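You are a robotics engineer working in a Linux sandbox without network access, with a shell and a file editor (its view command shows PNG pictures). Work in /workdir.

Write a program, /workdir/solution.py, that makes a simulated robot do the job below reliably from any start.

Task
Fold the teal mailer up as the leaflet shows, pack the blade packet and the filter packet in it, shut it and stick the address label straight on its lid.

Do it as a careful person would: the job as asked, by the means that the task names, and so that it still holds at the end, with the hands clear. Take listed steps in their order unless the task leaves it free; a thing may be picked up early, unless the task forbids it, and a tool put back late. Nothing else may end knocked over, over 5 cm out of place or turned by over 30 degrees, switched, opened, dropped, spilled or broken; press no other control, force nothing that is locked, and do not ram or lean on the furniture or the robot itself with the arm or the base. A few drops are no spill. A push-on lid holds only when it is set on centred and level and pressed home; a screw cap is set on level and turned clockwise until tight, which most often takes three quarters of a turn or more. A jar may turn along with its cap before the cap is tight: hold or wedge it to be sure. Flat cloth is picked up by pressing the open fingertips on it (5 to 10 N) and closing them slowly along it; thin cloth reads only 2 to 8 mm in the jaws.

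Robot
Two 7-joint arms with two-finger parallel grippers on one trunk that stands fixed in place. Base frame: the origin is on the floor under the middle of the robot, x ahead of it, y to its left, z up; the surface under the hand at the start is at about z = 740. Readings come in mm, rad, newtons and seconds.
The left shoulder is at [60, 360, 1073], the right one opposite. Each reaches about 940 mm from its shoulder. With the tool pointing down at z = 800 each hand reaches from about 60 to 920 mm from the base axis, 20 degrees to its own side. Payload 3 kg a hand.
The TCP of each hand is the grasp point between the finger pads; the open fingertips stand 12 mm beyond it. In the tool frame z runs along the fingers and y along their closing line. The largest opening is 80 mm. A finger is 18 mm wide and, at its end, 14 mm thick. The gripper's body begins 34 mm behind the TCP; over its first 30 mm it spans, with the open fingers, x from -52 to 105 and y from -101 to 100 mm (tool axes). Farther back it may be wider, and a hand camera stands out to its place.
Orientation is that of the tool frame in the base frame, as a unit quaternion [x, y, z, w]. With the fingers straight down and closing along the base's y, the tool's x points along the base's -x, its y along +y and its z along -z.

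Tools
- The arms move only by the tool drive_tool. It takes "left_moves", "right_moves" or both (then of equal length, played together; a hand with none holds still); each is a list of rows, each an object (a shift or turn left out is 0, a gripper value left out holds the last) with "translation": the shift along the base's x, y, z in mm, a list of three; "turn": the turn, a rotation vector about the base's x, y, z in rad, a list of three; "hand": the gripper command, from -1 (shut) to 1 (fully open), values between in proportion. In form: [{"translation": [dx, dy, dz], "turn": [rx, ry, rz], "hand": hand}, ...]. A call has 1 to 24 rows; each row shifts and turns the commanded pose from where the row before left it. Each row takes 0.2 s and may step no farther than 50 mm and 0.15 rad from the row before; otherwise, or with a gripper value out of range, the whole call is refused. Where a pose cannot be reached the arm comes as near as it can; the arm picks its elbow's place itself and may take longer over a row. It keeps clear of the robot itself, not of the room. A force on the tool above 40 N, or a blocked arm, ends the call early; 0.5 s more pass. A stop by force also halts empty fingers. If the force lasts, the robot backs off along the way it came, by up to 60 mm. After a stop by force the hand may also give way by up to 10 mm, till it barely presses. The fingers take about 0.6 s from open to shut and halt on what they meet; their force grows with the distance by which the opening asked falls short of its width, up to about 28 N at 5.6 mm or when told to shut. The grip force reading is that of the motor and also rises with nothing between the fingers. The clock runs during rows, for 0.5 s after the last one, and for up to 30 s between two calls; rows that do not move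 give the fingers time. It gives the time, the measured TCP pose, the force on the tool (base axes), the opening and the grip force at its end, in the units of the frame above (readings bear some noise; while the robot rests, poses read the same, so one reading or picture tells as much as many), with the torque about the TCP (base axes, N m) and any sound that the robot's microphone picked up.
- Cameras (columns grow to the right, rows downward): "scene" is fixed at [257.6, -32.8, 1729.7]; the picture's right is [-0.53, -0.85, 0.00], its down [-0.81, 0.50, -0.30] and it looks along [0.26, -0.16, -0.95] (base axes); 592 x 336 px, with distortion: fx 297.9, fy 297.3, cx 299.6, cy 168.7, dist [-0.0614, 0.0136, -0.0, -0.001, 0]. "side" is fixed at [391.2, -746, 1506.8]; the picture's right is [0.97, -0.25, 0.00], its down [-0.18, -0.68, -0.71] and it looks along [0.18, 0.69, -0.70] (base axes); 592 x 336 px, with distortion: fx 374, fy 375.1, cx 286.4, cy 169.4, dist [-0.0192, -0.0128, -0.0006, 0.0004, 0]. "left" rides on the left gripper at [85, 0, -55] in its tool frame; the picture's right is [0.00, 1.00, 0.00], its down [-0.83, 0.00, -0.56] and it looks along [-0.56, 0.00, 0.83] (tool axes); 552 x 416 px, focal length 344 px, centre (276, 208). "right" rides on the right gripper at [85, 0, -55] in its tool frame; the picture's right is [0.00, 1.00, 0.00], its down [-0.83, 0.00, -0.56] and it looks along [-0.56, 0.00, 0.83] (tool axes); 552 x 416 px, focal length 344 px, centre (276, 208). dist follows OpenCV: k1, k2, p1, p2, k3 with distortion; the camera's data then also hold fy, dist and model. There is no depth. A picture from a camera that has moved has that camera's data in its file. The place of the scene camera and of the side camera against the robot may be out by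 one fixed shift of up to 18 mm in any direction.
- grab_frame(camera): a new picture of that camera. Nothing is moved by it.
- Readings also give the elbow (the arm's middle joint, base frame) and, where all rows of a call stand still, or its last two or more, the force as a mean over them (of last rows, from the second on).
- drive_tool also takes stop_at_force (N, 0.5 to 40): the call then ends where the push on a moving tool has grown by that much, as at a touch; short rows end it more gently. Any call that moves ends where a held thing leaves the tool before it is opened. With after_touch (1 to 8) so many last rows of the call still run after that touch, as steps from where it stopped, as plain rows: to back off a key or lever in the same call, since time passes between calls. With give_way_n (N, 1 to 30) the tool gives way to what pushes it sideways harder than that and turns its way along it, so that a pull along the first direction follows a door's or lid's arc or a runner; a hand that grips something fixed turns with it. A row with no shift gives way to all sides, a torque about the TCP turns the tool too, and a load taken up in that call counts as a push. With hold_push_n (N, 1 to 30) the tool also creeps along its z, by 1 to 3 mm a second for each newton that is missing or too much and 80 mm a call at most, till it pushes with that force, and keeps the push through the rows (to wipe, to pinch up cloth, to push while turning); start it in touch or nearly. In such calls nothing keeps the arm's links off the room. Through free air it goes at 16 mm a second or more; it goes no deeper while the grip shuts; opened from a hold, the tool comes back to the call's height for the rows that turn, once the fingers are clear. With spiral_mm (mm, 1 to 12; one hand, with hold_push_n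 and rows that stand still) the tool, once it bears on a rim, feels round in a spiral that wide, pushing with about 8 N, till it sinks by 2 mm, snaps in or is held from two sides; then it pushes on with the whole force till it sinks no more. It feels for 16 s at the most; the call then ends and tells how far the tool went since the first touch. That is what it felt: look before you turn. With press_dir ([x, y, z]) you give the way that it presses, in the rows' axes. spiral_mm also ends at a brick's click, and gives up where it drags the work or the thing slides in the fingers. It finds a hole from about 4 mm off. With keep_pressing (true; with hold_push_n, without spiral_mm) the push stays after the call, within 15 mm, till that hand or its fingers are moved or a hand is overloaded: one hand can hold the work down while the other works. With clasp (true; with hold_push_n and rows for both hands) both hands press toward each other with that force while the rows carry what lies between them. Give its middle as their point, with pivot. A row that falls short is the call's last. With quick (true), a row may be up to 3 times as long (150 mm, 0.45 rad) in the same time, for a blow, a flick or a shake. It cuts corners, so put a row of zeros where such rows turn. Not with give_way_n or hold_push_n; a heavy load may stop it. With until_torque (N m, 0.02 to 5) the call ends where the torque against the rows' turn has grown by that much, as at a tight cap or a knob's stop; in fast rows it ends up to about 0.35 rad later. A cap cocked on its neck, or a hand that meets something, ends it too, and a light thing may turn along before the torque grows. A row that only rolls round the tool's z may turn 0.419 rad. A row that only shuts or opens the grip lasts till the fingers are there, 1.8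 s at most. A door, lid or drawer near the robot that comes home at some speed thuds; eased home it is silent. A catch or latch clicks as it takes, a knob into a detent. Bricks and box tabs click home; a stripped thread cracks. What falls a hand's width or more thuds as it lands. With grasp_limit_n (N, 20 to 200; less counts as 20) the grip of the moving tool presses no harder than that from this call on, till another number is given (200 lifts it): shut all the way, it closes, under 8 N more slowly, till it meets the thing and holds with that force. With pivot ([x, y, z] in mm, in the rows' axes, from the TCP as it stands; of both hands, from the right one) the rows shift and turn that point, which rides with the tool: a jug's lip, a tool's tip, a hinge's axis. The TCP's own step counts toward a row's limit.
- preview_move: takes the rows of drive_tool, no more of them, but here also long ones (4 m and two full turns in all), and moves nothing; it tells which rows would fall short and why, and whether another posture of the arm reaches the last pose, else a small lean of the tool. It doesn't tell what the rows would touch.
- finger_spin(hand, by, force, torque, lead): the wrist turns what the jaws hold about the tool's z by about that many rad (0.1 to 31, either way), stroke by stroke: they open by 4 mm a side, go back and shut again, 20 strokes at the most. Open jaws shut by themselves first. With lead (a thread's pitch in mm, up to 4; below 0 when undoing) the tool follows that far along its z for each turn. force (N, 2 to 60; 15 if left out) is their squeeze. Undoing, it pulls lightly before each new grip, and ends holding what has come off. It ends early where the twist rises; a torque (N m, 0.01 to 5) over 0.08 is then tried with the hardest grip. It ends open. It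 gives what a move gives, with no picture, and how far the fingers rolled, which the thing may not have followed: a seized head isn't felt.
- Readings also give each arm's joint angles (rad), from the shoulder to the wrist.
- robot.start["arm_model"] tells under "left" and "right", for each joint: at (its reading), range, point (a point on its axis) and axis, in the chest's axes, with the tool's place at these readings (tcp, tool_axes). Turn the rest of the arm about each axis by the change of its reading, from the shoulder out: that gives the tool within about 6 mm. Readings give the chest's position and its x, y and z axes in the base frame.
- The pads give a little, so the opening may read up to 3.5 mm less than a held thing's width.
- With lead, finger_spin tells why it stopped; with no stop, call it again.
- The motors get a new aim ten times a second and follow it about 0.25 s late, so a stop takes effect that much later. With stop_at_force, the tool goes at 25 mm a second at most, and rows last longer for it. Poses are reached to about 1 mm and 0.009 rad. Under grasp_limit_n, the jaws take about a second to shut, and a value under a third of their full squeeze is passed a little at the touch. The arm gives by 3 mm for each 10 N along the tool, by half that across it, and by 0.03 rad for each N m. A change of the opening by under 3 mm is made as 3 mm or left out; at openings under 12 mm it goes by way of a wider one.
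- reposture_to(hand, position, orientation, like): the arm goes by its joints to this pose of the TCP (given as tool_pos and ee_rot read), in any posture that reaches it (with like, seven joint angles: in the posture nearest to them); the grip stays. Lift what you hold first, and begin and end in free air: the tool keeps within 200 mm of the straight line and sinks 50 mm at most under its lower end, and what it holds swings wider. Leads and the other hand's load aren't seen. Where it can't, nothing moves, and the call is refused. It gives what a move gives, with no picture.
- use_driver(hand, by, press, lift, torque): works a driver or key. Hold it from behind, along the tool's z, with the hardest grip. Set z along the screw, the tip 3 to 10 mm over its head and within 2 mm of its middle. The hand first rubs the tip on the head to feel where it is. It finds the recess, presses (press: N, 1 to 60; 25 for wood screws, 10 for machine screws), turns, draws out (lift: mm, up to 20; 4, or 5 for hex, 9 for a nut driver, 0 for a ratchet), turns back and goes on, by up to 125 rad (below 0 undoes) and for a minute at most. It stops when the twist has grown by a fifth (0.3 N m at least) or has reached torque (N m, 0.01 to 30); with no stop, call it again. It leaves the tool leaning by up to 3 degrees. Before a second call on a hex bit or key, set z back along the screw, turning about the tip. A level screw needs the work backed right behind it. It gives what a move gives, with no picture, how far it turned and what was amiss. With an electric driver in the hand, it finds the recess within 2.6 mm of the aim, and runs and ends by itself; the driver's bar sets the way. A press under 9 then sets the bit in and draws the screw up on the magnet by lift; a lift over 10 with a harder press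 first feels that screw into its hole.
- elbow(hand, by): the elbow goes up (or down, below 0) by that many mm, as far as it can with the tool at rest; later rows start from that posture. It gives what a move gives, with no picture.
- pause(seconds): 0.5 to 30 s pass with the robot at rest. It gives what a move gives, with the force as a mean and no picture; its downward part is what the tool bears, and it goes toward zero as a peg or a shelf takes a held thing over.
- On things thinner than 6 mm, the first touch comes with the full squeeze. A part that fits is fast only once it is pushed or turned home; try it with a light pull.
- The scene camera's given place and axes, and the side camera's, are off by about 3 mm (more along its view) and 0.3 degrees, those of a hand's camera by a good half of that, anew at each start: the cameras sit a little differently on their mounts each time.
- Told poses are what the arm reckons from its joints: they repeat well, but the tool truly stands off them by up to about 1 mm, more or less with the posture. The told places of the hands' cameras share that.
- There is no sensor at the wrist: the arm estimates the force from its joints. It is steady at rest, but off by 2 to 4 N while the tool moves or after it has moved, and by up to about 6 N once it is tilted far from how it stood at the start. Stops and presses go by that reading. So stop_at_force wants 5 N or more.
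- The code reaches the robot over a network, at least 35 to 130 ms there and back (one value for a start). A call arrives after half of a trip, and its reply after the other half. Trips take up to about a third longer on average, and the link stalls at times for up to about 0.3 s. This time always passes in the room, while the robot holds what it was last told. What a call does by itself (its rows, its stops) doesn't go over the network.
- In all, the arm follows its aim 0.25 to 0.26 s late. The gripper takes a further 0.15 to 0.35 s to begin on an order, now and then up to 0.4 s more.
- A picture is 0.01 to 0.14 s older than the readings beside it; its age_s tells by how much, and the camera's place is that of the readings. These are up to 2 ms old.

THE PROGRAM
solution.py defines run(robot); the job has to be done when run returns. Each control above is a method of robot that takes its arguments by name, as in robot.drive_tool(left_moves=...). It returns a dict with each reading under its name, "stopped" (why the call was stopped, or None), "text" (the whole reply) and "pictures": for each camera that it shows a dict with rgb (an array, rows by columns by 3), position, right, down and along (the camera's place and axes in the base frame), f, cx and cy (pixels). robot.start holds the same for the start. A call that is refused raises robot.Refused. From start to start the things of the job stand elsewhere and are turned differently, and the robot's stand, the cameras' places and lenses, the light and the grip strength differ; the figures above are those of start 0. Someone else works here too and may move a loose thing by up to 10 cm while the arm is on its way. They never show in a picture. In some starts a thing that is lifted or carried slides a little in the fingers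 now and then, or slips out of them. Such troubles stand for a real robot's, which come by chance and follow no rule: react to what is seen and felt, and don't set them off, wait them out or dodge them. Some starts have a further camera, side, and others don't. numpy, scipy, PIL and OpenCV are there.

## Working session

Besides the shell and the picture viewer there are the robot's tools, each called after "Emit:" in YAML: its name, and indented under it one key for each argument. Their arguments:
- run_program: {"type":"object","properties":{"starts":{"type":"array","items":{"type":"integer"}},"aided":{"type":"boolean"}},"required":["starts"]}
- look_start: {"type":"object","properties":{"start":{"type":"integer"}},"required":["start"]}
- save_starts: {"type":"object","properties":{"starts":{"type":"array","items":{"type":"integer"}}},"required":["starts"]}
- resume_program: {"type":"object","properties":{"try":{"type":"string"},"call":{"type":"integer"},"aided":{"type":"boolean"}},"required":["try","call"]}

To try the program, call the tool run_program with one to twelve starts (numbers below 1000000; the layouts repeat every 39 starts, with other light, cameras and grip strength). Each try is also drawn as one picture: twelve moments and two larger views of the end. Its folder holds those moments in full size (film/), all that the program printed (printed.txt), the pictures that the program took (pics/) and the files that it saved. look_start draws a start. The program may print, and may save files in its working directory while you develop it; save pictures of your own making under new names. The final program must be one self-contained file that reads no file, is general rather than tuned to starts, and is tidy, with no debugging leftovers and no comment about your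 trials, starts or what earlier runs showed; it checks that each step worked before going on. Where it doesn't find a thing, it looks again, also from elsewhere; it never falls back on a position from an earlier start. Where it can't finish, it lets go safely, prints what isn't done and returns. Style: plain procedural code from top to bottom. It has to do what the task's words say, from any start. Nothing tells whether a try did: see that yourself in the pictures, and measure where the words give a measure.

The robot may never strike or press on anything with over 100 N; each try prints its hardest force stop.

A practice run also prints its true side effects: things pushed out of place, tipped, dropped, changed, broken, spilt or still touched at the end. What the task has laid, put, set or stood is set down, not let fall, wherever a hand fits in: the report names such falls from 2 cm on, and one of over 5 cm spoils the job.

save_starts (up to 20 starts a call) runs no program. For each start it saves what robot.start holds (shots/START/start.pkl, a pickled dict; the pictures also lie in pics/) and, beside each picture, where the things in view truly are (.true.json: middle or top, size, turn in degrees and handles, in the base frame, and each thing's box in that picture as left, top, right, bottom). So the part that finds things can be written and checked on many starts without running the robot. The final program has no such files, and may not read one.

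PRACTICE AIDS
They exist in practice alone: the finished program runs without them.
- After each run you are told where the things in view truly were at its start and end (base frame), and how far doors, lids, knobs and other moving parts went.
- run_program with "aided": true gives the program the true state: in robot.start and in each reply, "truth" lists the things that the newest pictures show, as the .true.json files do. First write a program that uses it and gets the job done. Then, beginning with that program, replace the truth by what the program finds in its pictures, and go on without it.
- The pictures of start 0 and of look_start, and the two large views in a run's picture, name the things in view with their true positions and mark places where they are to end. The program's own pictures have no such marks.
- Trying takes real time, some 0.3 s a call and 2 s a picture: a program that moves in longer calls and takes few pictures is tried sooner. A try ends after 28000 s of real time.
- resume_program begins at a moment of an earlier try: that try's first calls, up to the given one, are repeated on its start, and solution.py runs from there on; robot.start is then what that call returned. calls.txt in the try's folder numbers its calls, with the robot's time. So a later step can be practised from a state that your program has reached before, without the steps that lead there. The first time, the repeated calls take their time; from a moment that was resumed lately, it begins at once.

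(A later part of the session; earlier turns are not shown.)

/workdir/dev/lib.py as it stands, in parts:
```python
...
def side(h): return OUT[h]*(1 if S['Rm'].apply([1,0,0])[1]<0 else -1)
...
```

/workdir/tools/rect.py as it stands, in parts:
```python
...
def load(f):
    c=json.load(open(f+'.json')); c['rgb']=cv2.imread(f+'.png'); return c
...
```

```bash
cd /workdir; cat dev/d.py; echo ------; cat dev/e1.py; echo ------; cat dev/label.py; echo -----; cat dev/e2.py; echo; ls tools dev
```

```text
def first_side(y):
    pinch_front('right'); carry('right',(570,y),90,8); press('right',10,keep=True); show('held')
    back_ear('left'); front_ear('left'); let_go('right'); pic('scene'); show('ears')
    pinch_back('right'); press('right',8,keep=True); show('held')
    flap('left'); let_go('right'); park('left'); park('right');  pic('scene'); refit(); show('first')
def second_side():
    pinch_front('left',52); carry('left',(570,0),90); press('left',10,keep=True); back_ear('right'); front_ear('right'); flap('right',88); let_go('left')
    park('left'); park('right'); pic('side'); pic('scene'); show('end')
def run(robot):
    init(robot); refit(); edge=465
    to_edge((edge+85,-60),-90); refit()
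    fold_at_edge('fw'); refit()
    turn_round('right','fw',(edge+238,-60),90); pic('scene'); refit()
    fold_at_edge('tf'); pic('side'); refit()
    wing('left'); let_go('right'); pic('side'); refit(); wing('right'); let_go('left'); pic('side'); refit()
    park('left'); park('right')
    back_wall(edge,-60); park('left'); park('right'); pic('scene'); refit(); show('bw')
    first_side(-90)
    if (ang('right wall top') or 90)<80: return
    second_side()
------
def run(robot):
    init(robot); pic('scene'); refit()
    pinch_front('left',52); carry('left',(535,-40),90,8); let_go('left'); park('left'); pic('scene'); refit()
    shut_lid(); pic('side'); park('left'); park('right'); pic('scene'); show('end')
    for i in range(3): pause(20); pic('scene'); print(ang('lid'),ang('tuck flap'))
------
def lab(tag,c='right'):
    pic(c); l=T('address label'); print('   label',tag,l and (np.round(M(l['centre']),1).tolist(),round(l['yaw']-yaw()),l['tilt'],l['foot_top_z']))
def run(robot):
    init(robot); pic('scene'); set_frame((536,-37),86); c,yw=W((20,1,0)),yaw()+180; l=T('address label'); S['q']=0
    set_frame(l['centre'],l['yaw'])
    th=40; n=A(0,np.sin(np.radians(th)),np.cos(np.radians(th))); R=Rot.from_rotvec(np.radians(-30)*n)*tool(0,90-th,-90)
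    repose('right',at(A(0,-70,200),R),[0.1,0.4,0.1,2.3,-2.1,0.6,0.9])
    move(right=at(A(0,-50,90),R,24)); move(right=[at(A(0,-50,75),R),at(A(0,-22,75),R)],step=10,hold=1); show('under',['right'])
    move(right=at(A(0,-22,83),R),step=3,hold=1); lab('lifted')
    move(right=at(A(0,-22,83),R,0),hold=6,grasp_limit_n=20); show('pinched',['right']); lab('pinched')
    for p in((-21,87),(-20,92),(-17,103),(-10,125)): move(right=at(A(0,*p),R),step=2,hold=1); show('peel',['right']); lab('peel')
    move(right=shift('right',[0,0,50]))
    set_frame(c,yw); Rl=tool(90,35,90)
    repose('left',at(A(-30,60,200),Rl),[0.3,0.9,0.3,1.3,0.1,1.4,-2.6])
    move(right=at(A(0,-9,160),R),step=30,hold=2); lab('above','left')
    move(right=at(A(0,-9,106),R),step=10)
    move(right=at(A(0,-21,78),R),left=at(A(0,30,110),Rl,0),step=4,hold=2); lab('laid')
    move(left=[at(A(0,20,80),Rl),at(A(0,20,66),Rl)],step=8); press('left',10,rows=6,keep=True); show('pressed'); lab('pressed')
    move(right=shift('right',7*n,14),hold=4)
    move(right=[shift('right',[0,-30,0]),shift('right',[10,-60,50])],step=4); lab('off')
    move(left=shift('left',[0,0,20]),right=shift('right',[150,0,100]),step=20); Rl=tool(90,10,90)
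    for v in(19,31,6,-6,-19,-31):
        for u in(-10,10):
            z=58-v/38+1.5; move(left=[shift('left',[0,0,4]),at(A(u,v-7,z+5),Rl),at(A(u,v-7,z+2),Rl)],step=20); press('left',8,rows=3); show('dab',['left'])
    move(left=shift('left',[0,0,80]),step=15); lab('end','left'); show('end')
-----
def view(h,c,az,height,tag,tilt=34):
    set_frame((0,0),0); R=tool(az,tilt,az+180); p=A(c[0],c[1],740+height)-R.apply([85,0,-55])
    fly(**{h:(p,R,0)}); r=pic(h); q=r['pictures'][h]
    D.append({'tag':tag,'h':h,'pic':q,'truth':r['truth'],'pose':meas(h)})
D=[]
def run(robot):
    import pickle
    init(robot); m=T('teal mailer'); set_frame(m['centre'],m['yaw']); c=W((0,60,0))
    for h in HANDS: S[h]=meas(h); park(h)
    r=pic('scene'); D.append({'tag':'scene','h':'scene','pic':r['pictures']['scene'],'truth':r['truth']})
    view('left',(c[0],220),180,400,'packets')
    view('left',c,180,400,'blank'); view('left',c,-90,400,'blank'); view('left',c+A(-50,80,0),90,400,'blank',15)
    park('left')
    view('right',c,180,400,'blank'); view('right',c,90,400,'blank'); view('right',c+A(-50,-80,0),-90,400,'blank',15)
    view('right',(c[0],-350),180,400,'feeder')
    l=T('address label'); view('right',l['centre'],180,260,'label')
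    pickle.dump(D,open('views.pkl','wb'))

dev:
a.py
b.py
c.py
d.py
e1.py
e2.py
e3.py
e4.py
e5.py
label.py
lib.py
ops.py

tools:
dry.py
geo.py
geom.py
kin.py
mk
mont.py
post.py
pq
pr
rect.py
sim.py
summ.py
top.py
```

```bash
cd /workdir; cat tools/sim.py; echo ----; cat tools/post.py; echo ----; cat tools/kin.py; echo; cat /tmp/t.py
```

```text
"offline replica with floating hands. usage: sim.py PROG.py [start] [key=val...]"
import sys,json,glob,pickle,numpy as np,os,mujoco,time
sys.path.insert(0,'/workdir/tools')
from geom import *; from kin import *
from mont import mont
H=('left','right')
LONG={'fw':'front wall','bw':'back wall','lid':'lid','tf':'tuck flap'}
for s,n in(('r','right'),('l','left')):
    for k,v in dict(fe='front ear',be='back ear',ow='outer wall',wt='wall top',iw='inner wall',lw='lid wing').items(): LONG[s+k]=n+' '+v
MY={k:{'fw':.23,'bw':.23,'lid':.21,'tf':.2}.get(k) or {'fe':.07,'be':.07,'ow':.15,'wt':.14,'iw':.14,'lw':.13}[k[1:]] for k in LONG}
def fl(a): return ' '.join('%.6g'%x for x in np.ravel(a))
def wq(R): return np.roll(R.as_quat(),1)
class Sim:
    class Refused(Exception): pass
    def __init__(s,start=31,edge=465,mu=0.75,c=None,yaw=None,rest={},ik=True,lock=(),err=(0,0,0),things=()):
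        s.start=pickle.load(open(f'/workdir/shots/{start}/start.pkl','rb')); th={}
        for f in glob.glob(f'/workdir/shots/{start}/pics/*.true.json'):
            for t in json.load(open(f))['things']: th[t['name']]=t
        c=c or th['teal mailer']['centre'][:2]; yaw=th['teal mailer']['yaw'] if yaw is None else yaw
        s.err=np.array(err,float); assets=''; s.verts={}
        def mesh(n,V,x=''):
            nonlocal assets; lo,hi=V.min(0),V.max(0)
            if len(V)==8 and np.all((V==lo)|(V==hi)):
                s.verts[n]=V; return f'<geom name="{n}" type="box" pos="{fl((lo+hi)/2000)}" size="{fl((hi-lo)/2000)}" {x}/>'
            assets+=f'<mesh name="{n}" vertex="{fl(V/1000)}"/>'; s.verts[n]=V
            return f'<geom name="{n}" type="mesh" mesh="{n}" {x}/>'
        def panel(n):
            par,pv,ax,poly=PAN[n]
            j=f'<joint name="{n}" pos="{fl(np.r_[pv,0]/1000)}" axis="{fl([*ax,0])}" armature="2e-5" damping="0.002" range="-170 180"/>' if par else '<freejoint name="base"/>'
            at='' if par else f'pos="{c[0]/1000} {c[1]/1000} 0.7416" euler="0 0 {yaw}"'
            return f'<body name="{n}" {at}>{j}{mesh(n,slab(poly),"density=%r friction=%r"%("260",os.environ.get("MU","0.8")))}'+''.join(panel(k) for k in PAN if PAN[k][0]==n)+'</body>'
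        bodies=panel('base'); eq=act=''
        for h in H:
            P=hand_parts(0); g=lambda n:mesh(h[0].upper()+n,P[n],f'mass="0" friction="{mu}" priority="2"')
            b=''.join(f'<joint name="{h}{i}" type="slide" axis="{fl(np.eye(3)[i])}" stiffness="5500" damping="250"/>' for i in range(3))
            b+=f'<joint name="{h}b" type="ball" stiffness="33" damping="1.5"/><inertial pos="0 0 0" mass="2" diaginertia=".02 .02 .02"/>'
            b+=''.join(g(n) for n in P if n[0]!='f')
            for sg,n in((1,'f+'),(-1,'f-')):
                b+=f'<body name="{h}{n}" gravcomp="1"><joint name="{h}{n}" type="slide" axis="0 {sg} 0" damping="100" armature="0.5" range="0 0.041" solreflimit="0.005 1" solimplimit="0.99 0.999 0.001"/><inertial pos="0 0 0" mass=".05" diaginertia="1e-5 1e-5 1e-5"/>{g(n+"tip")}{g(n+"mid")}</body>'
            bodies+=f'<body name="{h}" gravcomp="1">{b}</body>'
            eq+=f'<joint joint1="{h}f+" joint2="{h}f-" solref="0.005 1" solimp="0.99 0.999 0.001"/>'
            act+=f'<position joint="{h}f+" kp="20000" forcerange="-56 56"/>'
        s.things={}
        for n in things:
            if n not in th: continue
            t=th[n]; V=box(*[(-x/2,x/2) for x in t['size']]); s.things[n]=t['size']
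            bodies+=f'<body name="{n}" pos="{t["centre"][0]/1000} {t["centre"][1]/1000} {(740.1+t["size"][2]/2)/1000}" euler="0 0 {t["yaw"]}"><freejoint/>{mesh(n,V,"density=%r friction=%r"%("500","0.5"))}</body>'
        ex=''.join(f'<exclude body1="{h}f+" body2="{h}f-"/>' for h in H)+''.join(f'<exclude body1="{x}ow" body2="{x}iw"/>' for x in 'lr')
        xml=f'''<mujoco><option timestep="0.0025" integrator="implicitfast" cone="elliptic" impratio="10"><flag multiccd="enable"/></option>
<default><geom solref="0.005 1" solimp="0.98 0.995 0.0003"/></default><asset>{assets}</asset>
<worldbody><geom name="table" type="box" pos="{edge/1000+.35} 0 0.725" size=".35 1 .015" friction="0.7" priority="1"/>{bodies}</worldbody>
<contact>{ex}</contact><equality>{eq}</equality><actuator>{act}</actuator></mujoco>'''
        s.m=m=mujoco.MjModel.from_xml_string(xml); s.d=d=mujoco.MjData(m); s.edge=edge
        s.K=list(LONG); s.j=np.array([m.joint(k).id for k in s.K]); s.qa=m.jnt_qposadr[s.j]; s.my=np.array([MY[k] for k in s.K])
        s.rest=np.radians([rest.get(k,0) for k in s.K]); s.mx=np.where(s.rest!=0,np.abs(s.rest)/0.644+0.175,0); d.qpos[s.qa]=s.rest; s.relax=np.where(s.rest!=0,0.85,1.0); s.locked=set()
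        for x in lock:
            for k in('ow','wt','iw'): i=s.K.index(x+k); d.qpos[s.qa[i]]=np.pi/2
        s.ha={h:m.joint(h+'0').qposadr[0] for h in H}; s.ik=ik
        s.arm={h:Arm(s.start['arm_model'][h]) for h in H}; s.q={h:np.array(s.start[h+'_joint angles']) for h in H}
        s.cmd={h:[np.array(s.start[h+'_tool_pos']),Rot.from_quat(s.start[h+'_ee_rot']),80.] for h in H}; s.g={h:80. for h in H}; s.keep={}
        for h in H: s.place(h)
        s.n=-1; s.log={}; s.W={}; s.shots=[]; s.gn=[m.geom(i).name for i in range(m.ngeom)]; s.tick(30); s.start.update(s.reply())
    def place(s,h):
        a=s.ha[h]; p,R,g=s.cmd[h]; s.d.qpos[a:a+9]=np.r_[(p+s.err)/1000,wq(R),g/2000,g/2000]; s.aim(h,p,R)
    def aim(s,h,p,R): a=s.ha[h]; s.m.qpos_spring[a:a+7]=np.r_[(p+s.err)/1000,wq(R)]
    def force(s,h): a=s.ha[h]; return 5500*(s.d.qpos[a:a+3]-s.m.qpos_spring[a:a+3])
    def tick(s,n=1):
        m,d=s.m,s.d
        for _ in range(n):
            q=d.qpos[s.qa]; s.mx=np.maximum(s.mx,np.abs(q)); e0=0.19+0.42*np.maximum(s.mx-0.19,0)
            s.relax=np.where(np.abs(q-s.rest)>0.95*e0*s.relax,s.relax+(0.85-s.relax)*0.01/7*s.fast,s.relax); e=e0*s.relax
            s.rest=np.clip(s.rest,q-e,q+e); k=s.my/e0; r=s.rest.copy()
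            for x in 'lr':
                I=[s.K.index(x+n) for n in('ow','wt','iw')]
                if x not in s.locked and abs(q[I[0]]-np.pi/2)<0.08 and abs(q[I].sum()-1.5*np.pi)<0.06: s.locked.add(x); print('   click',x)
                if x in s.locked: k[I]=8; r[I]=np.pi/2
            m.jnt_stiffness[s.j]=k; m.qpos_spring[s.qa]=r
            for i,h in enumerate(H):
                if h in s.keep:
                    N,u=s.keep[h]; dv=u*np.clip(1.5*(N+s.force(h)@u),-16,16)*0.01; s.cmd[h][0]=s.cmd[h][0]+dv; a=s.ha[h]; m.qpos_spring[a:a+3]+=dv/1000
                t=s.cmd[h][2]; t=t if t>0.01 else -6; s.g[h]+=np.clip(t-s.g[h],-1.35,1.35); d.ctrl[i]=s.g[h]/2000
            mujoco.mj_step(m,d,4); s.nt=getattr(s,'nt',0)+1
            if s.nt%5==0:
                f=np.zeros(6); tot={}
                for i,(a,b) in enumerate(d.contact.geom):
                    a,b=sorted((s.gn[a],s.gn[b]))
                    if a[0] in 'LR' or s.verbose and 'table' not in(a,b): mujoco.mj_contactForce(m,d,i,f); tot[a,b]=tot.get((a,b),0)+f[0]
                for h in H: tot['F',h[0]]=np.linalg.norm(s.force(h))
                for k,v in tot.items(): s.log[k]=max(s.log.get(k,0),v)
    verbose=False; fast=1
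    def gap(s,h): a=s.ha[h]; return 1000*(s.d.qpos[a+7]+s.d.qpos[a+8])
    def truth(s):
        d=s.d; out=[]
        for n,k in [('teal mailer','base')]+[(n,n) for n in s.things]:
            b=d.body(k); R=b.xmat.reshape(3,3)
            out.append({'name':n,'centre':(b.xpos*1000).round(1).tolist(),'yaw':round(float(np.degrees(np.arctan2(R[1,0],R[0,0]))),1),'tilt':round(float(np.degrees(np.arccos(min(1,R[2,2]))))),'size':s.things.get(n)})
        for k,a,j in zip(s.K,s.qa,s.j): out.append({'name':'teal mailer '+LONG[k],'now':round(float(np.degrees(d.qpos[a])),1),'pivot':(d.xanchor[j]*1000).tolist(),'centre':(d.body(k).xipos*1000).tolist()})
        return out
    def reply(s,stopped=None):
        s.n+=1; r={'stopped':stopped,'text':'time:','time':s.d.time,'truth':s.truth(),'pictures':{}}
        for h in H:
            a=s.ha[h]; q=s.d.qpos
            r.update({h+'_tool_pos':(q[a:a+3]*1000-s.err).tolist(),h+'_ee_rot':np.roll(q[a+3:a+7],-1).tolist(),h+'_finger_gap':max(0,s.gap(h)),h+'_ft_force':s.force(h).tolist(),h+'_finger_force':0,h+'_joint angles':s.q[h].tolist()})
        return r
    def report(s):
        c=' '.join('%s/%s:%.0f'%(a.replace('tip',''),b,v) for (a,b),v in sorted(s.log.items()) if v>0.05)
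        w=' '.join('!%s=%s'%kv for kv in s.W.items()); s.log={}; s.W={}
        return c+' '+w
    def snap(s,tag=''):
        G=[{},{},{},{}]; b=s.d.body('base'); yaw=np.arctan2(b.xmat[3],b.xmat[0]); Q=Rot.from_euler('z',-yaw); c=np.r_[b.xpos[:2]*1000,740]
        for n,V in s.verts.items():
            b=s.d.body(s.m.geom(n).bodyid[0]); G[0 if n in PAN else 1 if n[0]=='L' else 2 if n[0]=='R' else 3][n]=Q.apply(V@b.xmat.reshape(3,3).T+b.xpos*1000-c)
        s.shots.append((tag,list(zip(G,(TEAL,CL,CR,(200,200,200))))))
    def film(s,views=((-60,30),),cols=4,size=(400,320),sc=0.85):
        ims=[render(g,az,el,ctr=np.array([0,20,70]),s=sc,size=size,title=t) for t,g in s.shots for az,el in views]
        if ims: mont(ims,'/workdir/out/sim.png',cols,1,['']*len(ims))
    def check(s,hs):
        if not s.ik: return
        def w(k,v,t=''):
            if v<s.W.get(k,(1e9,))[0]: s.W[k]=(round(float(v),2),t)
        for h in hs:
            s.q[h],e=s.arm[h].ik(s.cmd[h][0],s.cmd[h][1].as_matrix(),s.q[h],it=14); mg=s.arm[h].margin(s.q[h])
            if e>3: w(h+'_unreach',-e)
            if mg.min()<0.08: w(h+'_lim',mg.min(),'j%d'%(mg.argmin()+1))
        C={h:s.arm[h].caps(s.q[h]) for h in H}
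        dd,t=apart(s.arm['left'],s.q['left'],s.arm['right'],s.q['right'])
        if dd<80: w('arms',dd,t)
        for h in hs:
            z=min((min(c[0][2],c[1][2])-c[2],n) for n,c in C[h].items())
            if z[0]<770: w(h+'_low',z[0]-740,z[1])
    def pause(s,seconds): s.fast=max(1,seconds/0.6); s.tick(int(seconds*100/s.fast)); s.fast=1; return s.reply()
    def grab_frame(s,camera): return s.reply()
    def reposture_to(s,hand,position,orientation,like=None):
        s.keep.pop(hand,None); a=s.arm[hand]; q0=s.q[hand].copy(); p=np.array(position); Rt=Rot.from_quat(orientation).as_matrix()
        like=q0 if like is None else np.array(like,float); q=like.copy()
        for i in range(150):
            t,R,P,A=a.fk(q); e=np.r_[(p-t)/300,Rot.from_matrix(Rt@R.T).as_rotvec()]; J=np.r_[np.cross(A,t-P).T/300,A.T]; Ji=J.T@np.linalg.inv(J@J.T+1e-4*np.eye(6))
            dq=Ji@e+(np.eye(7)-Ji@J)@(like-q)*(0.3 if i<130 else 0); q=np.clip(q+dq*min(1,0.3/np.abs(dq).max()),a.lim[:,0]+.02,a.lim[:,1]-.02)
        if np.abs(e).max()>0.01: print('   reposture failed',hand,q.round(1))
        n=int(np.abs(q-q0).max()/0.1)+2; low=1e9
        for k in np.linspace(0,1,n)[1:]:
            s.q[hand]=q0+k*(q-q0); t,R,_,_=a.fk(s.q[hand]); p0,R0=s.cmd[hand][:2]; v=(Rot.from_matrix(R)*R0.inv()).as_rotvec(); low=min(low,t[2])
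            for j in range(1,11): s.aim(hand,p0+(t-p0)*j/10,Rot.from_rotvec(v*j/10)*R0); s.tick()
            s.cmd[hand][:2]=t,Rot.from_matrix(R); s.check([hand])
        s.cmd[hand][:2]=p,Rot.from_quat(orientation); s.aim(hand,*s.cmd[hand][:2]); s.tick(50); return s.reply()
    def drive_tool(s,left_moves=None,right_moves=None,hold_push_n=None,press_dir=None,keep_pressing=False,stop_at_force=None,**kw):
        mv={h:m for h,m in(('left',left_moves),('right',right_moves)) if m}; N=len(next(iter(mv.values()))); assert N<=24; stop=None
        for h in mv:
            s.keep.pop(h,None)
            if hold_push_n: s.keep[h]=(hold_push_n,np.array(press_dir,float) if press_dir is not None else s.cmd[h][1].apply([0,0,1]))
        F0={h:s.force(h) for h in mv}
        if hold_push_n:
            for i in range(500):
                if all(-s.force(h)@s.keep[h][1]>0.8*hold_push_n for h in mv): break
                s.tick()
        for i in range(N):
            D={h:(np.array(m[i].get('translation',[0,0,0.])),np.array(m[i].get('turn',[0,0,0.]))) for h,m in mv.items()}; n=20
            for h,(dp,v) in D.items():
                assert np.linalg.norm(dp)<=50.001 and np.linalg.norm(v)<=0.1501,(dp,v)
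                if 'hand' in mv[h][i]: s.cmd[h][2]=(mv[h][i]['hand']+1)*40
                if stop_at_force: n=max(n,int(np.linalg.norm(dp)/25*100))
            dR={h:Rot.from_rotvec(v/n) for h,(dp,v) in D.items()}
            for k in range(n):
                for h,(dp,v) in D.items(): S=s.cmd[h]; S[0]=S[0]+dp/n; S[1]=dR[h]*S[1]; s.aim(h,S[0],S[1])
                s.tick()
                if k%4==3:
                    for h in H:
                        a=s.m.joint(h+'0').dofadr[0]; F=s.d.qfrc_constraint[a:a+3]
                        if np.linalg.norm(F)>40: stop='40 N on '+h; s.keep.pop(h,None)
                        elif stop_at_force and h in mv and np.linalg.norm(F-F0[h])>stop_at_force: stop='touch '+h
                    if stop: break
            s.check(mv)
            if stop: break
        if stop:
            for h in mv: a=s.ha[h]; s.cmd[h][0]=s.d.qpos[a:a+3]*1000-s.err; s.aim(h,*s.cmd[h][:2])
        s.tick(50)
        if not keep_pressing:
            for h in mv: s.keep.pop(h,None)
        return s.reply(stop)
def go(files,fn='run',views=((-60,30),),cols=4,**kw):
    rb=Sim(**kw); G={}
    for f in files: exec(compile(open('/workdir/'+f).read(),f,'exec'),G)
    sh=G['show']
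    def show(tag='',*a,**k):
        sh(tag,*a,**k); r=rb.report()
        if r.strip(): print('       ',r)
        if not tag.startswith('.'): rb.snap(tag)
    G['show']=show; os.chdir('/workdir/out'); t=time.time()
    try: G[fn](rb) if isinstance(fn,str) else fn(G,rb)
    finally: print('calls',rb.n,'time',round(rb.d.time),'cpu',round(time.time()-t)); rb.film(views,cols)
    return rb
----
"best swivels for logged two-hand paths"
import sys; sys.path.insert(0,'/workdir/tools')
from sim import *
import sim as _s
_c=Sim.check
def check(s,hs):
    s.path=getattr(s,'path',[]); s.path.append({h:(s.cmd[h][0].copy(),s.cmd[h][1].as_matrix(),s.q[h][6]) for h in H}); _c(s,hs)
Sim.check=check
def ik3(a,p,Rt,q,q3,it=40):
    q=q.copy(); q[2]=q3; I=[0,1,3,4,5,6]
    for k in range(it):
        t,R,P,A=a.fk(q); e=np.r_[(p-t)/300,Rot.from_matrix(Rt@R.T).as_rotvec()]
        if np.abs(e).max()<1e-3: break
        J=np.r_[np.cross(A,t-P).T/300,A.T][:,I]; dq=J.T@np.linalg.solve(J@J.T+1e-3*np.eye(6),e); q[I]+=dq*min(1,0.4/np.abs(dq).max())
    return q,(a.margin(q).min() if np.abs(e).max()<1e-2 else -9)
def table(rb,path,d=(0,0,0),n=10,Q=(-0.8,-0.4,0,0.4,0.8,1.2),tag=''):
    path=[path[i] for i in np.linspace(0,len(path)-1,n).astype(int)]; sol={}
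    for h in H:
        for q3 in Q:
            q=np.array([0.5-q3,0.6,q3,2.1,0,0.6,path[0][h][2]]); qs=[];mg=9
            for w in path: q,m=ik3(rb.arm[h],w[h][0]+d,w[h][1],q,q3); qs.append(q); mg=min(mg,m)
            sol[h,q3]=qs,mg
    print(tag,d,'rows left q3, cols right q3'); print('        '+' '.join('%4.1f(%4.1f)'%(b,sol['right',b][1]) for b in Q))
    for a in Q: print('%4.1f(%4.1f)'%(a,sol['left',a][1]),' '.join('%10d'%min(apart(rb.arm['left'],x,rb.arm['right'],y)[0] for x,y in zip(sol['left',a][0],sol['right',b][0])) for b in Q))
def follow(a,path,h,q,d):
    qs=[];mg=9;err=0
    for w in path: q,e=a.ik(w[h][0]+d,w[h][1],q,it=12); qs.append(q); mg=min(mg,a.margin(q).min()); err=max(err,e)
    return qs,(mg if err<3 else -err)
def search(rb,path,h,qo=None,D=((0,0,0),),n=24,tag='',top=6):
    path=[path[i] for i in np.unique(np.linspace(0,len(path)-1,n).astype(int))]; a=rb.arm[h]; out=[]; seen=[]; o=[x for x in H if x!=h][0]
    for q3 in(-0.9,-0.4,0.1,0.6,1.0,1.4):
        for q5 in(-1.8,0,1.8):
            for q7 in(-2.6,-0.8,1.0):
                q,m=ik3(a,*path[0][h][:2],np.array([0.5-q3,0.6,q3,2.1,q5,0.6,q7]),q3)
                if m<0.05 or any(np.abs(q-x).max()<0.2 for x in seen): continue
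                seen.append(q); res=[]
                for d in D:
                    d=np.array(d,float); qs,mg=follow(a,path,h,a.ik(path[0][h][0]+d,path[0][h][1],q,it=30)[0],d); cl=999
                    if qo is not None:
                        po,_=follow(rb.arm[o],path,o,rb.arm[o].ik(path[0][o][0]+d,path[0][o][1],np.array(qo,float),it=30)[0],d)
                        cl=min((apart(a,x,rb.arm[o],y)[0]) for x,y in zip(qs,po))
                    res.append((round(mg,2),cl))
                out.append((min(min(m/0.3,c/60) for m,c in res),q.round(1).tolist(),res))
    print(tag,h)
    for x in sorted(out,reverse=True)[:top]: print('   %.2f'%x[0],x[1],[(float(a),int(b)) for a,b in x[2]])
----
import numpy as np
from scipy.spatial.transform import Rotation as Rot
def skew(a): return np.array([[0,-a[2],a[1]],[a[2],0,-a[0]],[-a[1],a[0],0]])
class Arm:
    def __init__(s,m,chest=(0,0,1073)):
        s.q0=np.array(m['at']); s.lim=np.array(m['range']); s.P=np.array(m['point'])+chest; s.A=np.array(m['axis']); s.A/=np.linalg.norm(s.A,axis=1)[:,None]
        s.t=np.array(m['tcp'])+chest; s.R=Rot.from_matrix(np.array(m['tool_axes']).T).as_matrix(); s.K=[skew(a) for a in s.A]; s.K2=[k@k for k in s.K]
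    def fk(s,q):
        R=np.eye(3); t=np.zeros(3); P=[];A=[]
        for i in range(7):
            p=R@s.P[i]+t; P.append(p); A.append(R@s.A[i]); d=q[i]-s.q0[i]
            R=R@(np.eye(3)+np.sin(d)*s.K[i]+(1-np.cos(d))*s.K2[i]); t=p-R@s.P[i]
        return R@s.t+t,R@s.R,np.array(P),np.array(A)
    def ik(s,p,Rt,q,it=25):
        q=q.copy(); mid=s.lim.mean(1); rng=(s.lim[:,1]-s.lim[:,0])/2
        for k in range(it):
            t,R,P,A=s.fk(q); e=np.r_[(p-t)/300,Rot.from_matrix(Rt@R.T).as_rotvec()]
            if k>2 and np.abs(e).max()<3e-4: break
            J=np.r_[np.cross(A,t-P).T/300,A.T]; Ji=J.T@np.linalg.inv(J@J.T+2e-3*np.eye(6))
            x=(q-mid)/rng; g=-0.25*x**9
            dq=Ji@e+((np.eye(7)-Ji@J)@g if k<it-6 else 0); q=np.clip(q+dq*min(1,0.4/np.abs(dq).max()),s.lim[:,0],s.lim[:,1])
        t,R,P,A=s.fk(q)
        return q,np.linalg.norm(p-t)+200*Rot.from_matrix(Rt@R.T).magnitude()
    def margin(s,q): return np.minimum(q-s.lim[:,0],s.lim[:,1]-q)
    def caps(s,q):
        t,R,P,A=s.fk(q); z=R[:,2]
        f=P[4]-A[4]*np.sign(A[4]@(P[4]-P[3]))*384
        return {'upper':(P[0],P[2],65),'elbow':(P[3]-A[3]*45,P[3]+A[3]*45,60),'fore':(f,P[4],62),'w5':(P[4]-A[5]*70,P[4]+A[5]*70,52),'w6':(t-z*150,t-z*240,48)}
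def segd(a,b,c,d):
    s=np.linspace(0,1,15)[:,None]; X=a+(b-a)*s; v=d-c; k=np.clip((X-c)@v/(v@v),0,1)
    return np.linalg.norm(X-c-k[:,None]*v,axis=1).min()
def spheres(s,q):
    t,R,P,A=s.fk(q); S=[]
    o=P[5]+A[5]*((P[4]-P[5])@A[5]); m=s.A[0][2]; z5=m*A[4]; y5=m*A[5]; x5=np.cross(y5,z5)
    for c,r in(((0,30,0),50),((0,82,0),50),((0,0,-220),55),((0,52,-180),42),((0,80,-140),32),((0,85,-110),32),((0,90,-80),32),((0,95,-50),32),((0,-9,0),50)): S.append(('l5',o+c[0]*x5+c[1]*y5+c[2]*z5,r))
    z=R[:,2]
    for d in(245,210,175,140): S.append(('l6' if d>200 else 'l7',t-z*d,45))
    S.append(('l6',(o+t-z*210)/2,45))
    e=P[3]+A[3]*((P[2]-P[3])@A[3])
    for d in(-60,-20,20,60): S.append(('el',e+A[3]*d,55))
    for d in(290,325): S.append(('l4',o-z5*d,56))
    for d in np.linspace(0,250,6): S.append(('up',P[1]+m*A[2]*d,60))
    return S
def apart(a,qa,b,qb):
    Sa,Sb=spheres(a,qa),spheres(b,qb); Pa,Pb=np.array([x[1] for x in Sa]),np.array([x[1] for x in Sb])
    D=np.linalg.norm(Pa[:,None]-Pb[None],axis=2)-np.array([x[2] for x in Sa])[:,None]-np.array([x[2] for x in Sb]); i,j=np.unravel_index(D.argmin(),D.shape)
    return round(D[i,j]),Sa[i][0]+'.%d/'%i+Sb[j][0]+'.%d'%j

import sys; sys.path.insert(0,'/workdir/tools')
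from post import *
def f(G,rb):
    globals().update({k:v for k,v in G.items() if k not in('PAN','H','P')})
    S['q']=0; i=rb.K.index('lid'); rb.mx[i]=np.radians(136); rb.mx[rb.K.index('tf')]=np.radians(170)
    init(rb); refit(); park('left'); park('right'); 
    def sh(tag='',*a,**k): marks[tag]=len(rb.path); sh0(tag,*a,**k)
    sh0=G['show']; G['show']=sh
    shut_lid()
marks={}
rb=go(['dev/lib.py','dev/ops.py','dev/d.py'],fn=f,c=(535,-40),yaw=90,edge=465,lock='lr',rest={'fw':89,'tf':94,'llw':94,'rlw':94,'bw':89,'lid':-79,'lfe':90,'rfe':90,'lbe':90,'rbe':90},views=((10,15),),cols=5)
P=rb.path[marks['behind']:marks['pressed']]
search(rb,P,'left',qo=[0,1,0.6,1.3,-0.2,1.4,-2.5])
```

```bash
cd /workdir; cat tools/rect.py; echo ---; cat tools/mont.py; echo ---; cat tools/top.py; echo ---; cat tools/mk tools/pq tools/pr; ls shots/9 shots/9/pics; python3 -c "
import json;d=json.load(open('shots/9/pics/000_scene.true.json'));
d=d if isinstance(d,list) else d
print(json.dumps(d)[:3500])"
```

```text
import cv2,json,numpy as np
def load(f):
    c=json.load(open(f+'.json')); c['rgb']=cv2.imread(f+'.png'); return c
def proj(c,P):
    d=P-np.array(c['position']); z=d@np.array(c['along']); x=d@np.array(c['right'])/z; y=d@np.array(c['down'])/z
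    if 'dist' in c:
        k1,k2,p1,p2,k3=c['dist']; r=x*x+y*y; s=1+k1*r+k2*r*r+k3*r**3
        x,y=x*s+2*p1*x*y+p2*(r+2*x*x), y*s+p1*(r+2*y*y)+2*p2*x*y
    return np.stack([c['cx']+c['f']*x,c['cy']+c.get('fy',c['f'])*y],-1)
def rect(c,o,a,b,ar,br,s,grid=10):
    A,B=np.meshgrid(np.arange(ar[0],ar[1],1/s),np.arange(br[1],br[0],-1/s))
    P=np.array(o,float)+A[...,None]*np.array(a,float)+B[...,None]*np.array(b,float)
    q=proj(c,P).astype(np.float32)-0.5
    im=cv2.remap(c['rgb'],q[...,0],q[...,1],cv2.INTER_CUBIC)
    if grid:
        ov=im.copy()
        for g in range(int(np.ceil(ar[0]/grid))*grid,int(ar[1]),grid):
            x=int((g-ar[0])*s); cv2.line(ov,(x,0),(x,im.shape[0]),(0,0,255),1); cv2.putText(im,str(g),(x+1,10),0,0.35,(0,255,255),1); cv2.putText(ov,str(g),(x+1,10),0,0.35,(0,255,255),1)
        for g in range(int(np.ceil(br[0]/grid))*grid,int(br[1]),grid):
            y=int((br[1]-g)*s); cv2.line(ov,(0,y),(im.shape[1],y),(0,0,255),1); cv2.putText(im,str(g),(1,y-1),0,0.35,(0,255,255),1); cv2.putText(ov,str(g),(1,y-1),0,0.35,(0,255,255),1)
        im=cv2.addWeighted(im,0.7,ov,0.3,0)
    return im
---
import sys,cv2,numpy as np
def mont(files,out,cols=3,scale=1.0,labels=None):
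    ims=[cv2.imread(f) if isinstance(f,str) else f for f in files]
    h=max(i.shape[0] for i in ims); w=max(i.shape[1] for i in ims)
    rows=(len(ims)+cols-1)//cols
    M=np.zeros((rows*h,cols*w,3),np.uint8)
    for k,i in enumerate(ims):
        i=i.copy()
        lab=labels[k] if labels else (files[k][-24:] if isinstance(files[k],str) else '')
        cv2.putText(i,lab,(4,14),cv2.FONT_HERSHEY_SIMPLEX,0.45,(0,255,255),1)
        M[k//cols*h:k//cols*h+i.shape[0],k%cols*w:k%cols*w+i.shape[1]]=i
    if scale!=1: M=cv2.resize(M,None,fx=scale,fy=scale,interpolation=cv2.INTER_CUBIC if scale>1 else cv2.INTER_AREA)
    cv2.imwrite(out,M)
if __name__=='__main__':
    mont(sys.argv[4:],sys.argv[1],int(sys.argv[2]),float(sys.argv[3]))
---
import sys,glob,json,cv2,numpy as np
sys.path.insert(0,'/workdir/tools')
from rect import *; from mont import mont
ims=[];L=[]
for s in map(int,sys.argv[2:]):
    c=load(f'/workdir/shots/{s}/pics/000_{sys.argv[1]}')
    im=rect(c,(0,0,740),(0,-1,0),(1,0,0),(-550,600),(150,1050),0.42,grid=100); ims.append(im); L.append(str(s))
mont(ims,'/workdir/out/m.png',4,1,L)
---
#!/bin/bash
cd /workdir; cat dev/lib.py dev/ops.py $1 > solution.py; python3 -m py_compile solution.py
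#!/bin/bash
/workdir/tools/pr $1 | sed 's/[lr][fb]e=\(88\|89\|90\|91\) *//g; s/[lr]\(iw\|ow\|wt\)=\(88\|89\|90\|91\) *//g; s/[lr]lw=9[0-9] *//g' | cut -c1-170
#!/bin/bash
# print the last run's output, short
d=$(ls -d /workdir/runs/*/ | tail -1); [ -n "$1" ] && d=$(ls -d /workdir/runs/$1*/)
sed 's/ q\[[^]]*\] \[[^]]*\]//; s/\.[0-9]\([],]\)/\1/g; s/, / /g; s/ tip//g' $d/printed.txt | cut -c1-200
shots/9:
pics
start.pkl

shots/9/pics:
000_left.json
000_left.png
000_left.true.json
000_right.json
000_right.png
000_right.true.json
000_scene.json
000_scene.png
000_scene.true.json
000_side.json
000_side.png
000_side.true.json
{"time_s": 0.0, "things": [{"name": "teal mailer", "centre": [422.0, -48.0, 741.0], "size": [176.0, 108.0, 3.0], "yaw": -100.0, "tilt": 0, "foot_top_z": [740.0, 743.0], "box": [259, 174, 331, 222]}, {"name": "blade packet", "centre": [518.0, 233.0, 748.0], "size": [110.0, 34.0, 17.0], "yaw": -61.0, "tilt": 0, "foot_top_z": [740.0, 757.0], "box": [166, 153, 210, 186]}, {"name": "teal mailer inside", "top": [426.0, -49.0, 743.0], "size": [132.0, 81.0], "yaw": -100.0}, {"name": "filter packet", "centre": [640.0, 225.0, 748.0], "size": [62.0, 42.0, 17.0], "yaw": 93.0, "tilt": 0, "foot_top_z": [740.0, 757.0], "box": [180, 119, 204, 137]}, {"name": "address label", "centre": [580.0, -327.0, 815.0], "size": [50.0, 75.0, 0.0], "yaw": -100.0, "tilt": 0, "foot_top_z": [815.0, 816.0], "box": [389, 121, 408, 137]}, {"name": "label feeder", "centre": [624.0, -336.0, 777.0], "size": [120.0, 118.0, 75.0], "yaw": -100.0, "tilt": 0, "foot_top_z": [740.0, 815.0], "box": [370, 101, 418, 139]}, {"name": "teal mailer right lid wing", "centre": [567.0, -174.0, 741.0], "handles": [[574.0, -196.0, 741.0]], "moves": "turns", "axis": [-0.98, 0.18, 0.0], "pivot": [569.0, -153.0, 741.0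], "now": 0.0, "shut_open": [90.0, 0.0], "box": [329, 128, 349, 159]}, {"name": "teal mailer right back ear", "centre": [483.0, -170.0, 741.0], "handles": [[476.0, -187.0, 741.0]], "moves": "turns", "axis": [-0.98, 0.18, 0.0], "pivot": [489.0, -147.0, 741.0], "now": 0.0, "shut_open": [90.0, 0.0], "box": [330, 161, 350, 181]}, {"name": "teal mailer right inner wall", "centre": [390.0, -227.0, 741.0], "handles": [[386.0, -247.0, 741.0]], "moves": "turns", "axis": [-0.98, 0.18, 0.0], "pivot": [395.0, -199.0, 741.0], "now": 0.0, "shut_open": [90.0, 0.0], "box": [353, 185, 378, 224]}, {"name": "teal mailer right wall top", "centre": [395.0, -196.0, 741.0], "moves": "turns", "axis": [-0.98, 0.18, 0.0], "pivot": [396.0, -192.0, 741.0], "now": 0.0, "shut_open": [90.0, 0.0], "box": [351, 184, 356, 223]}, {"name": "teal mailer right outer wall", "centre": [401.0, -164.0, 741.0], "moves": "turns", "axis": [-0.98, 0.18, 0.0], "pivot": [406.0, -135.0, 741.0], "now": -0.0, "shut_open": [90.0, 0.0], "box": [328, 181, 353, 224]}, {"name": "teal mailer lid", "centre": [584.0, -78.0, 741.0], "moves": "turns", "axis": [-0.18, -0.98, 0.0], "pivot": [532.0, -68.0, 741.0], "now": -0.0, "shut_open": [90.0, 0.0], "box": [272, 120, 332, 160]}, {"name": "mailer leaflet", "centre": [779.0, -90.0, 885.0], "size": [420.0, 136.0, 290.0], "yaw": -90.0, "tilt": 0, "foot_top_z": [740.0, 1030.0], "box": [207, -6, 394, 104]}, {"name": "teal mailer tuck flap", "centre": [660.0, -92.0, 741.0], "handles": [[678.0, -95.0, 741.0]], "moves": "turns", "axis": [-0.18, -0.98, 0.0], "pivot": [635.0, -87.0, 741.0], "now": -0.0, "shut_open": [90.0, 0.0], "box": [279, 105, 331, 125]}, {"name": "teal mailer back wall", "centre": [504.0, -63.0, 741.0], "moves": "turns", "axis": [-0.18, -0.98, 0.0], "pivot": [475.0, -58.0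, 741.0], "now": -0.0, "shut_open": [90.0, 0.0], "box": [266, 154, 332, 181]}, {"name": "yellow charging plug", "centre": [524.0, 331.0, 746.0], "size": [17.0, 12.0, 34.0], "yaw": -90.0, "tilt": 90, "foot_top_z": [740.0, 752.0], "box": [148, 164, 156, 180]}]}
```

```bash
cd /workdir; mkdir -p out; cat > tools/lay.py <<'E'
import json,glob,numpy as np,cv2,sys
sys.path.insert(0,'/workdir/tools')
def things(s):
    th={}
    for f in sorted(glob.glob(f'/workdir/shots/{s}/pics/*.true.json')):
        for t in json.load(open(f))['things']: th[t['name']]=t
    return th
if __name__=='__main__':
    names=set()
    for s in range(39):
        th=things(s); names|={n for n in th if 'teal' not in n}
        g=lambda n:(th[n]['centre'][0],th[n]['centre'][1],th[n]['yaw']) if n in th else None
        f=lambda x:'%4d %4d %4d'%x if x else '      -       '
        lf=th.get('mailer leaflet'); yp=th.get('yellow charging plug')
        print('%2d'%s,'M',f(g('teal mailer')),'| B',f(g('blade packet')),'| F',f(g('filter packet')),'| Fe',f(g('label feeder')),'| Lf',f(g('mailer leaflet')),'| Y',f(g('yellow charging plug')), 'side' if glob.glob(f'/workdir/shots/{s}/pics/*side.png') else '')
    print(names)
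E
python3 tools/lay.py
```

```text
 0 M  653  -98  101 | B  492  114   94 | F  736  183 -141 | Fe       -        | Lf       -        | Y  624  329  -90 side
 1 M  495  -83  -85 | B  776  234   45 | F  784   69  -18 | Fe  719 -303  -92 | Lf       -        | Y  674  331  -90 side
 2 M  664  -96   66 | B  675  259 -173 | F  576  174  -49 | Fe       -        | Lf       -        | Y  724  381  -90 side
 3 M  592 -119  -88 | B  707  252   86 | F  643  153    1 | Fe  663 -388  -62 | Lf       -        | Y  674  379  -90 side
 4 M  488 -152  -99 | B  570  125 -125 | F  435  170  -94 | Fe       -        | Lf       -        | Y       -        side
 5 M  531  -42  -83 | B  735  276 -159 | F  627  152   34 | Fe  684 -365  -85 | Lf       -        | Y  674  381  -90 side
 6 M  581 -101   68 | B  570  258  -81 | F  756  263  -16 | Fe  656 -362  -86 | Lf       -        | Y       -        side
 7 M  492 -180  -78 | B  698  198  137 | F  653   85  -33 | Fe  630 -429  -64 | Lf       -        | Y  624  329  -90 side
 8 M  485 -171  -96 | B  533  150 -168 | F  662  106   40 | Fe  591 -450  -92 | Lf       -        | Y       -        side
 9 M  422  -48 -100 | B  518  233  -61 | F  640  225   93 | Fe  624 -336 -100 | Lf  779  -90  -90 | Y  524  331  -90 side
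10 M  449  -67  -93 | B  567  184 -153 | F  721  118 -110 | Fe  686 -349  -69 | Lf       -        | Y       -        side
11 M  649  -23  115 | B  574  231  -33 | F  721  278   99 | Fe  723 -332 -114 | Lf       -        | Y       -        side
12 M  606  -31  -87 | B  647  283 -179 | F  703  160   64 | Fe  764 -348  -81 | Lf       -        | Y  724  379  -90 side
13 M  591  -22  -69 | B  840  194   27 | F  635  200  -27 | Fe       -        | Lf       -        | Y  724  281  -90 side
14 M  528  -49 -119 | B  746  119   57 | F  526  199  109 | Fe  601 -406  -95 | Lf       -        | Y  624  379  -90 side
15 M  627   99 -114 | B  544  296  119 | F  817  286  141 | Fe       -        | Lf       -        | Y  724  479  -90 side
16 M  513  -56  -61 | B  462  234  164 | F  585  253  -19 | Fe       -        | Lf       -        | Y       -        side
17 M  600   -6  -71 | B  593  240 -169 | F  721  314 -168 | Fe       -        | Lf       -        | Y  724  431  -90 side
18 M  614  -49  -81 | B  684  180  119 | F  548  260 -124 | Fe  738 -327  -94 | Lf       -        | Y       -        side
19 M  587    2  -52 | B  676  278    6 | F  555  288  -15 | Fe       -        | Lf       -        | Y  724  439  -90 side
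20 M  539    8 -118 | B  593  264  -23 | F  730  193  -96 | Fe  728 -414 -108 | Lf       -        | Y  624  379  -90 side
21 M  502  -49  -92 | B  590  250  -26 | F  743  135  -97 | Fe  646 -381  -93 | Lf       -        | Y  674  331  -90 side
22 M  595  -57  -65 | B  566  318  147 | F  781  197  -73 | Fe  765 -295  -62 | Lf       -        | Y       -        side
23 M  630  -22   52 | B  664  245  -87 | F  853  243  180 | Fe       -        | Lf       -        | Y  724  489  -90 side
24 M  512  -50  -80 | B  577  313  -33 | F  793  122 -174 | Fe  685 -354 -117 | Lf       -        | Y       -        side
25 M  552 -112  -86 | B  730  208 -145 | F  662   96 -153 | Fe       -        | Lf       -        | Y       -        side
26 M  433  -33  -86 | B  571  187    8 | F  383  232  -21 | Fe  615 -330  -83 | Lf       -        | Y  574  331  -90 side
27 M  530 -113 -117 | B  719  226  -46 | F  510  112  173 | Fe       -        | Lf       -        | Y  674  379  -90 side
28 M  602  -67  -54 | B  546  208   49 | F  796  308 -163 | Fe  600 -349 -114 | Lf       -        | Y       -        side
29 M  429 -145  -70 | B  509  182 -150 | F  738  166 -116 | Fe  500 -444  -66 | Lf       -        | Y       -        side
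30 M  728   52   75 | B  629  313 -176 | F  785  358  -96 | Fe  693 -245 -112 | Lf       -        | Y       -        side
31 M  595 -122  -90 | B  574  214   47 | F  721  181  -72 | Fe  659 -407  -94 | Lf       -        | Y       -        side
32 M  542  -45  -93 | B  558  264  160 | F  704  207  163 | Fe  763 -260  -65 | Lf       -        | Y       -        side
33 M  568  103  -92 | B  696  380  156 | F  721  280 -122 | Fe  677 -229  -54 | Lf       -        | Y       -        side
34 M  578  -26  -59 | B  596  186  145 | F  529  282  147 | Fe  698 -376 -112 | Lf       -        | Y  674  331  -90 side
35 M  678  -31   37 | B  574  271  -27 | F  719  303   62 | Fe  619 -267  -89 | Lf       -        | Y       -        side
36 M  439 -127 -111 | B  549  205  154 | F  663  175  -29 | Fe  593 -400 -101 | Lf       -        | Y  574  379  -90 side
37 M  612  -98  -57 | B  532  211  -75 | F  803  149 -179 | Fe       -        | Lf       -        | Y  724  389  -90 side
38 M  521 -141  -77 | B  708  123 -109 | F  555  105  113 | Fe       -        | Lf       -        | Y  624  379  -90 side
{'label feeder', 'yellow charging plug', 'cracked propeller', 'address label', 'blade packet', 'mailer leaflet', 'red charging lead', 'filter packet'}
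```

```bash
cd /workdir; python3 tools/top.py scene 0 2 9 12 26 31 33 35
```

```text
(no output)
```

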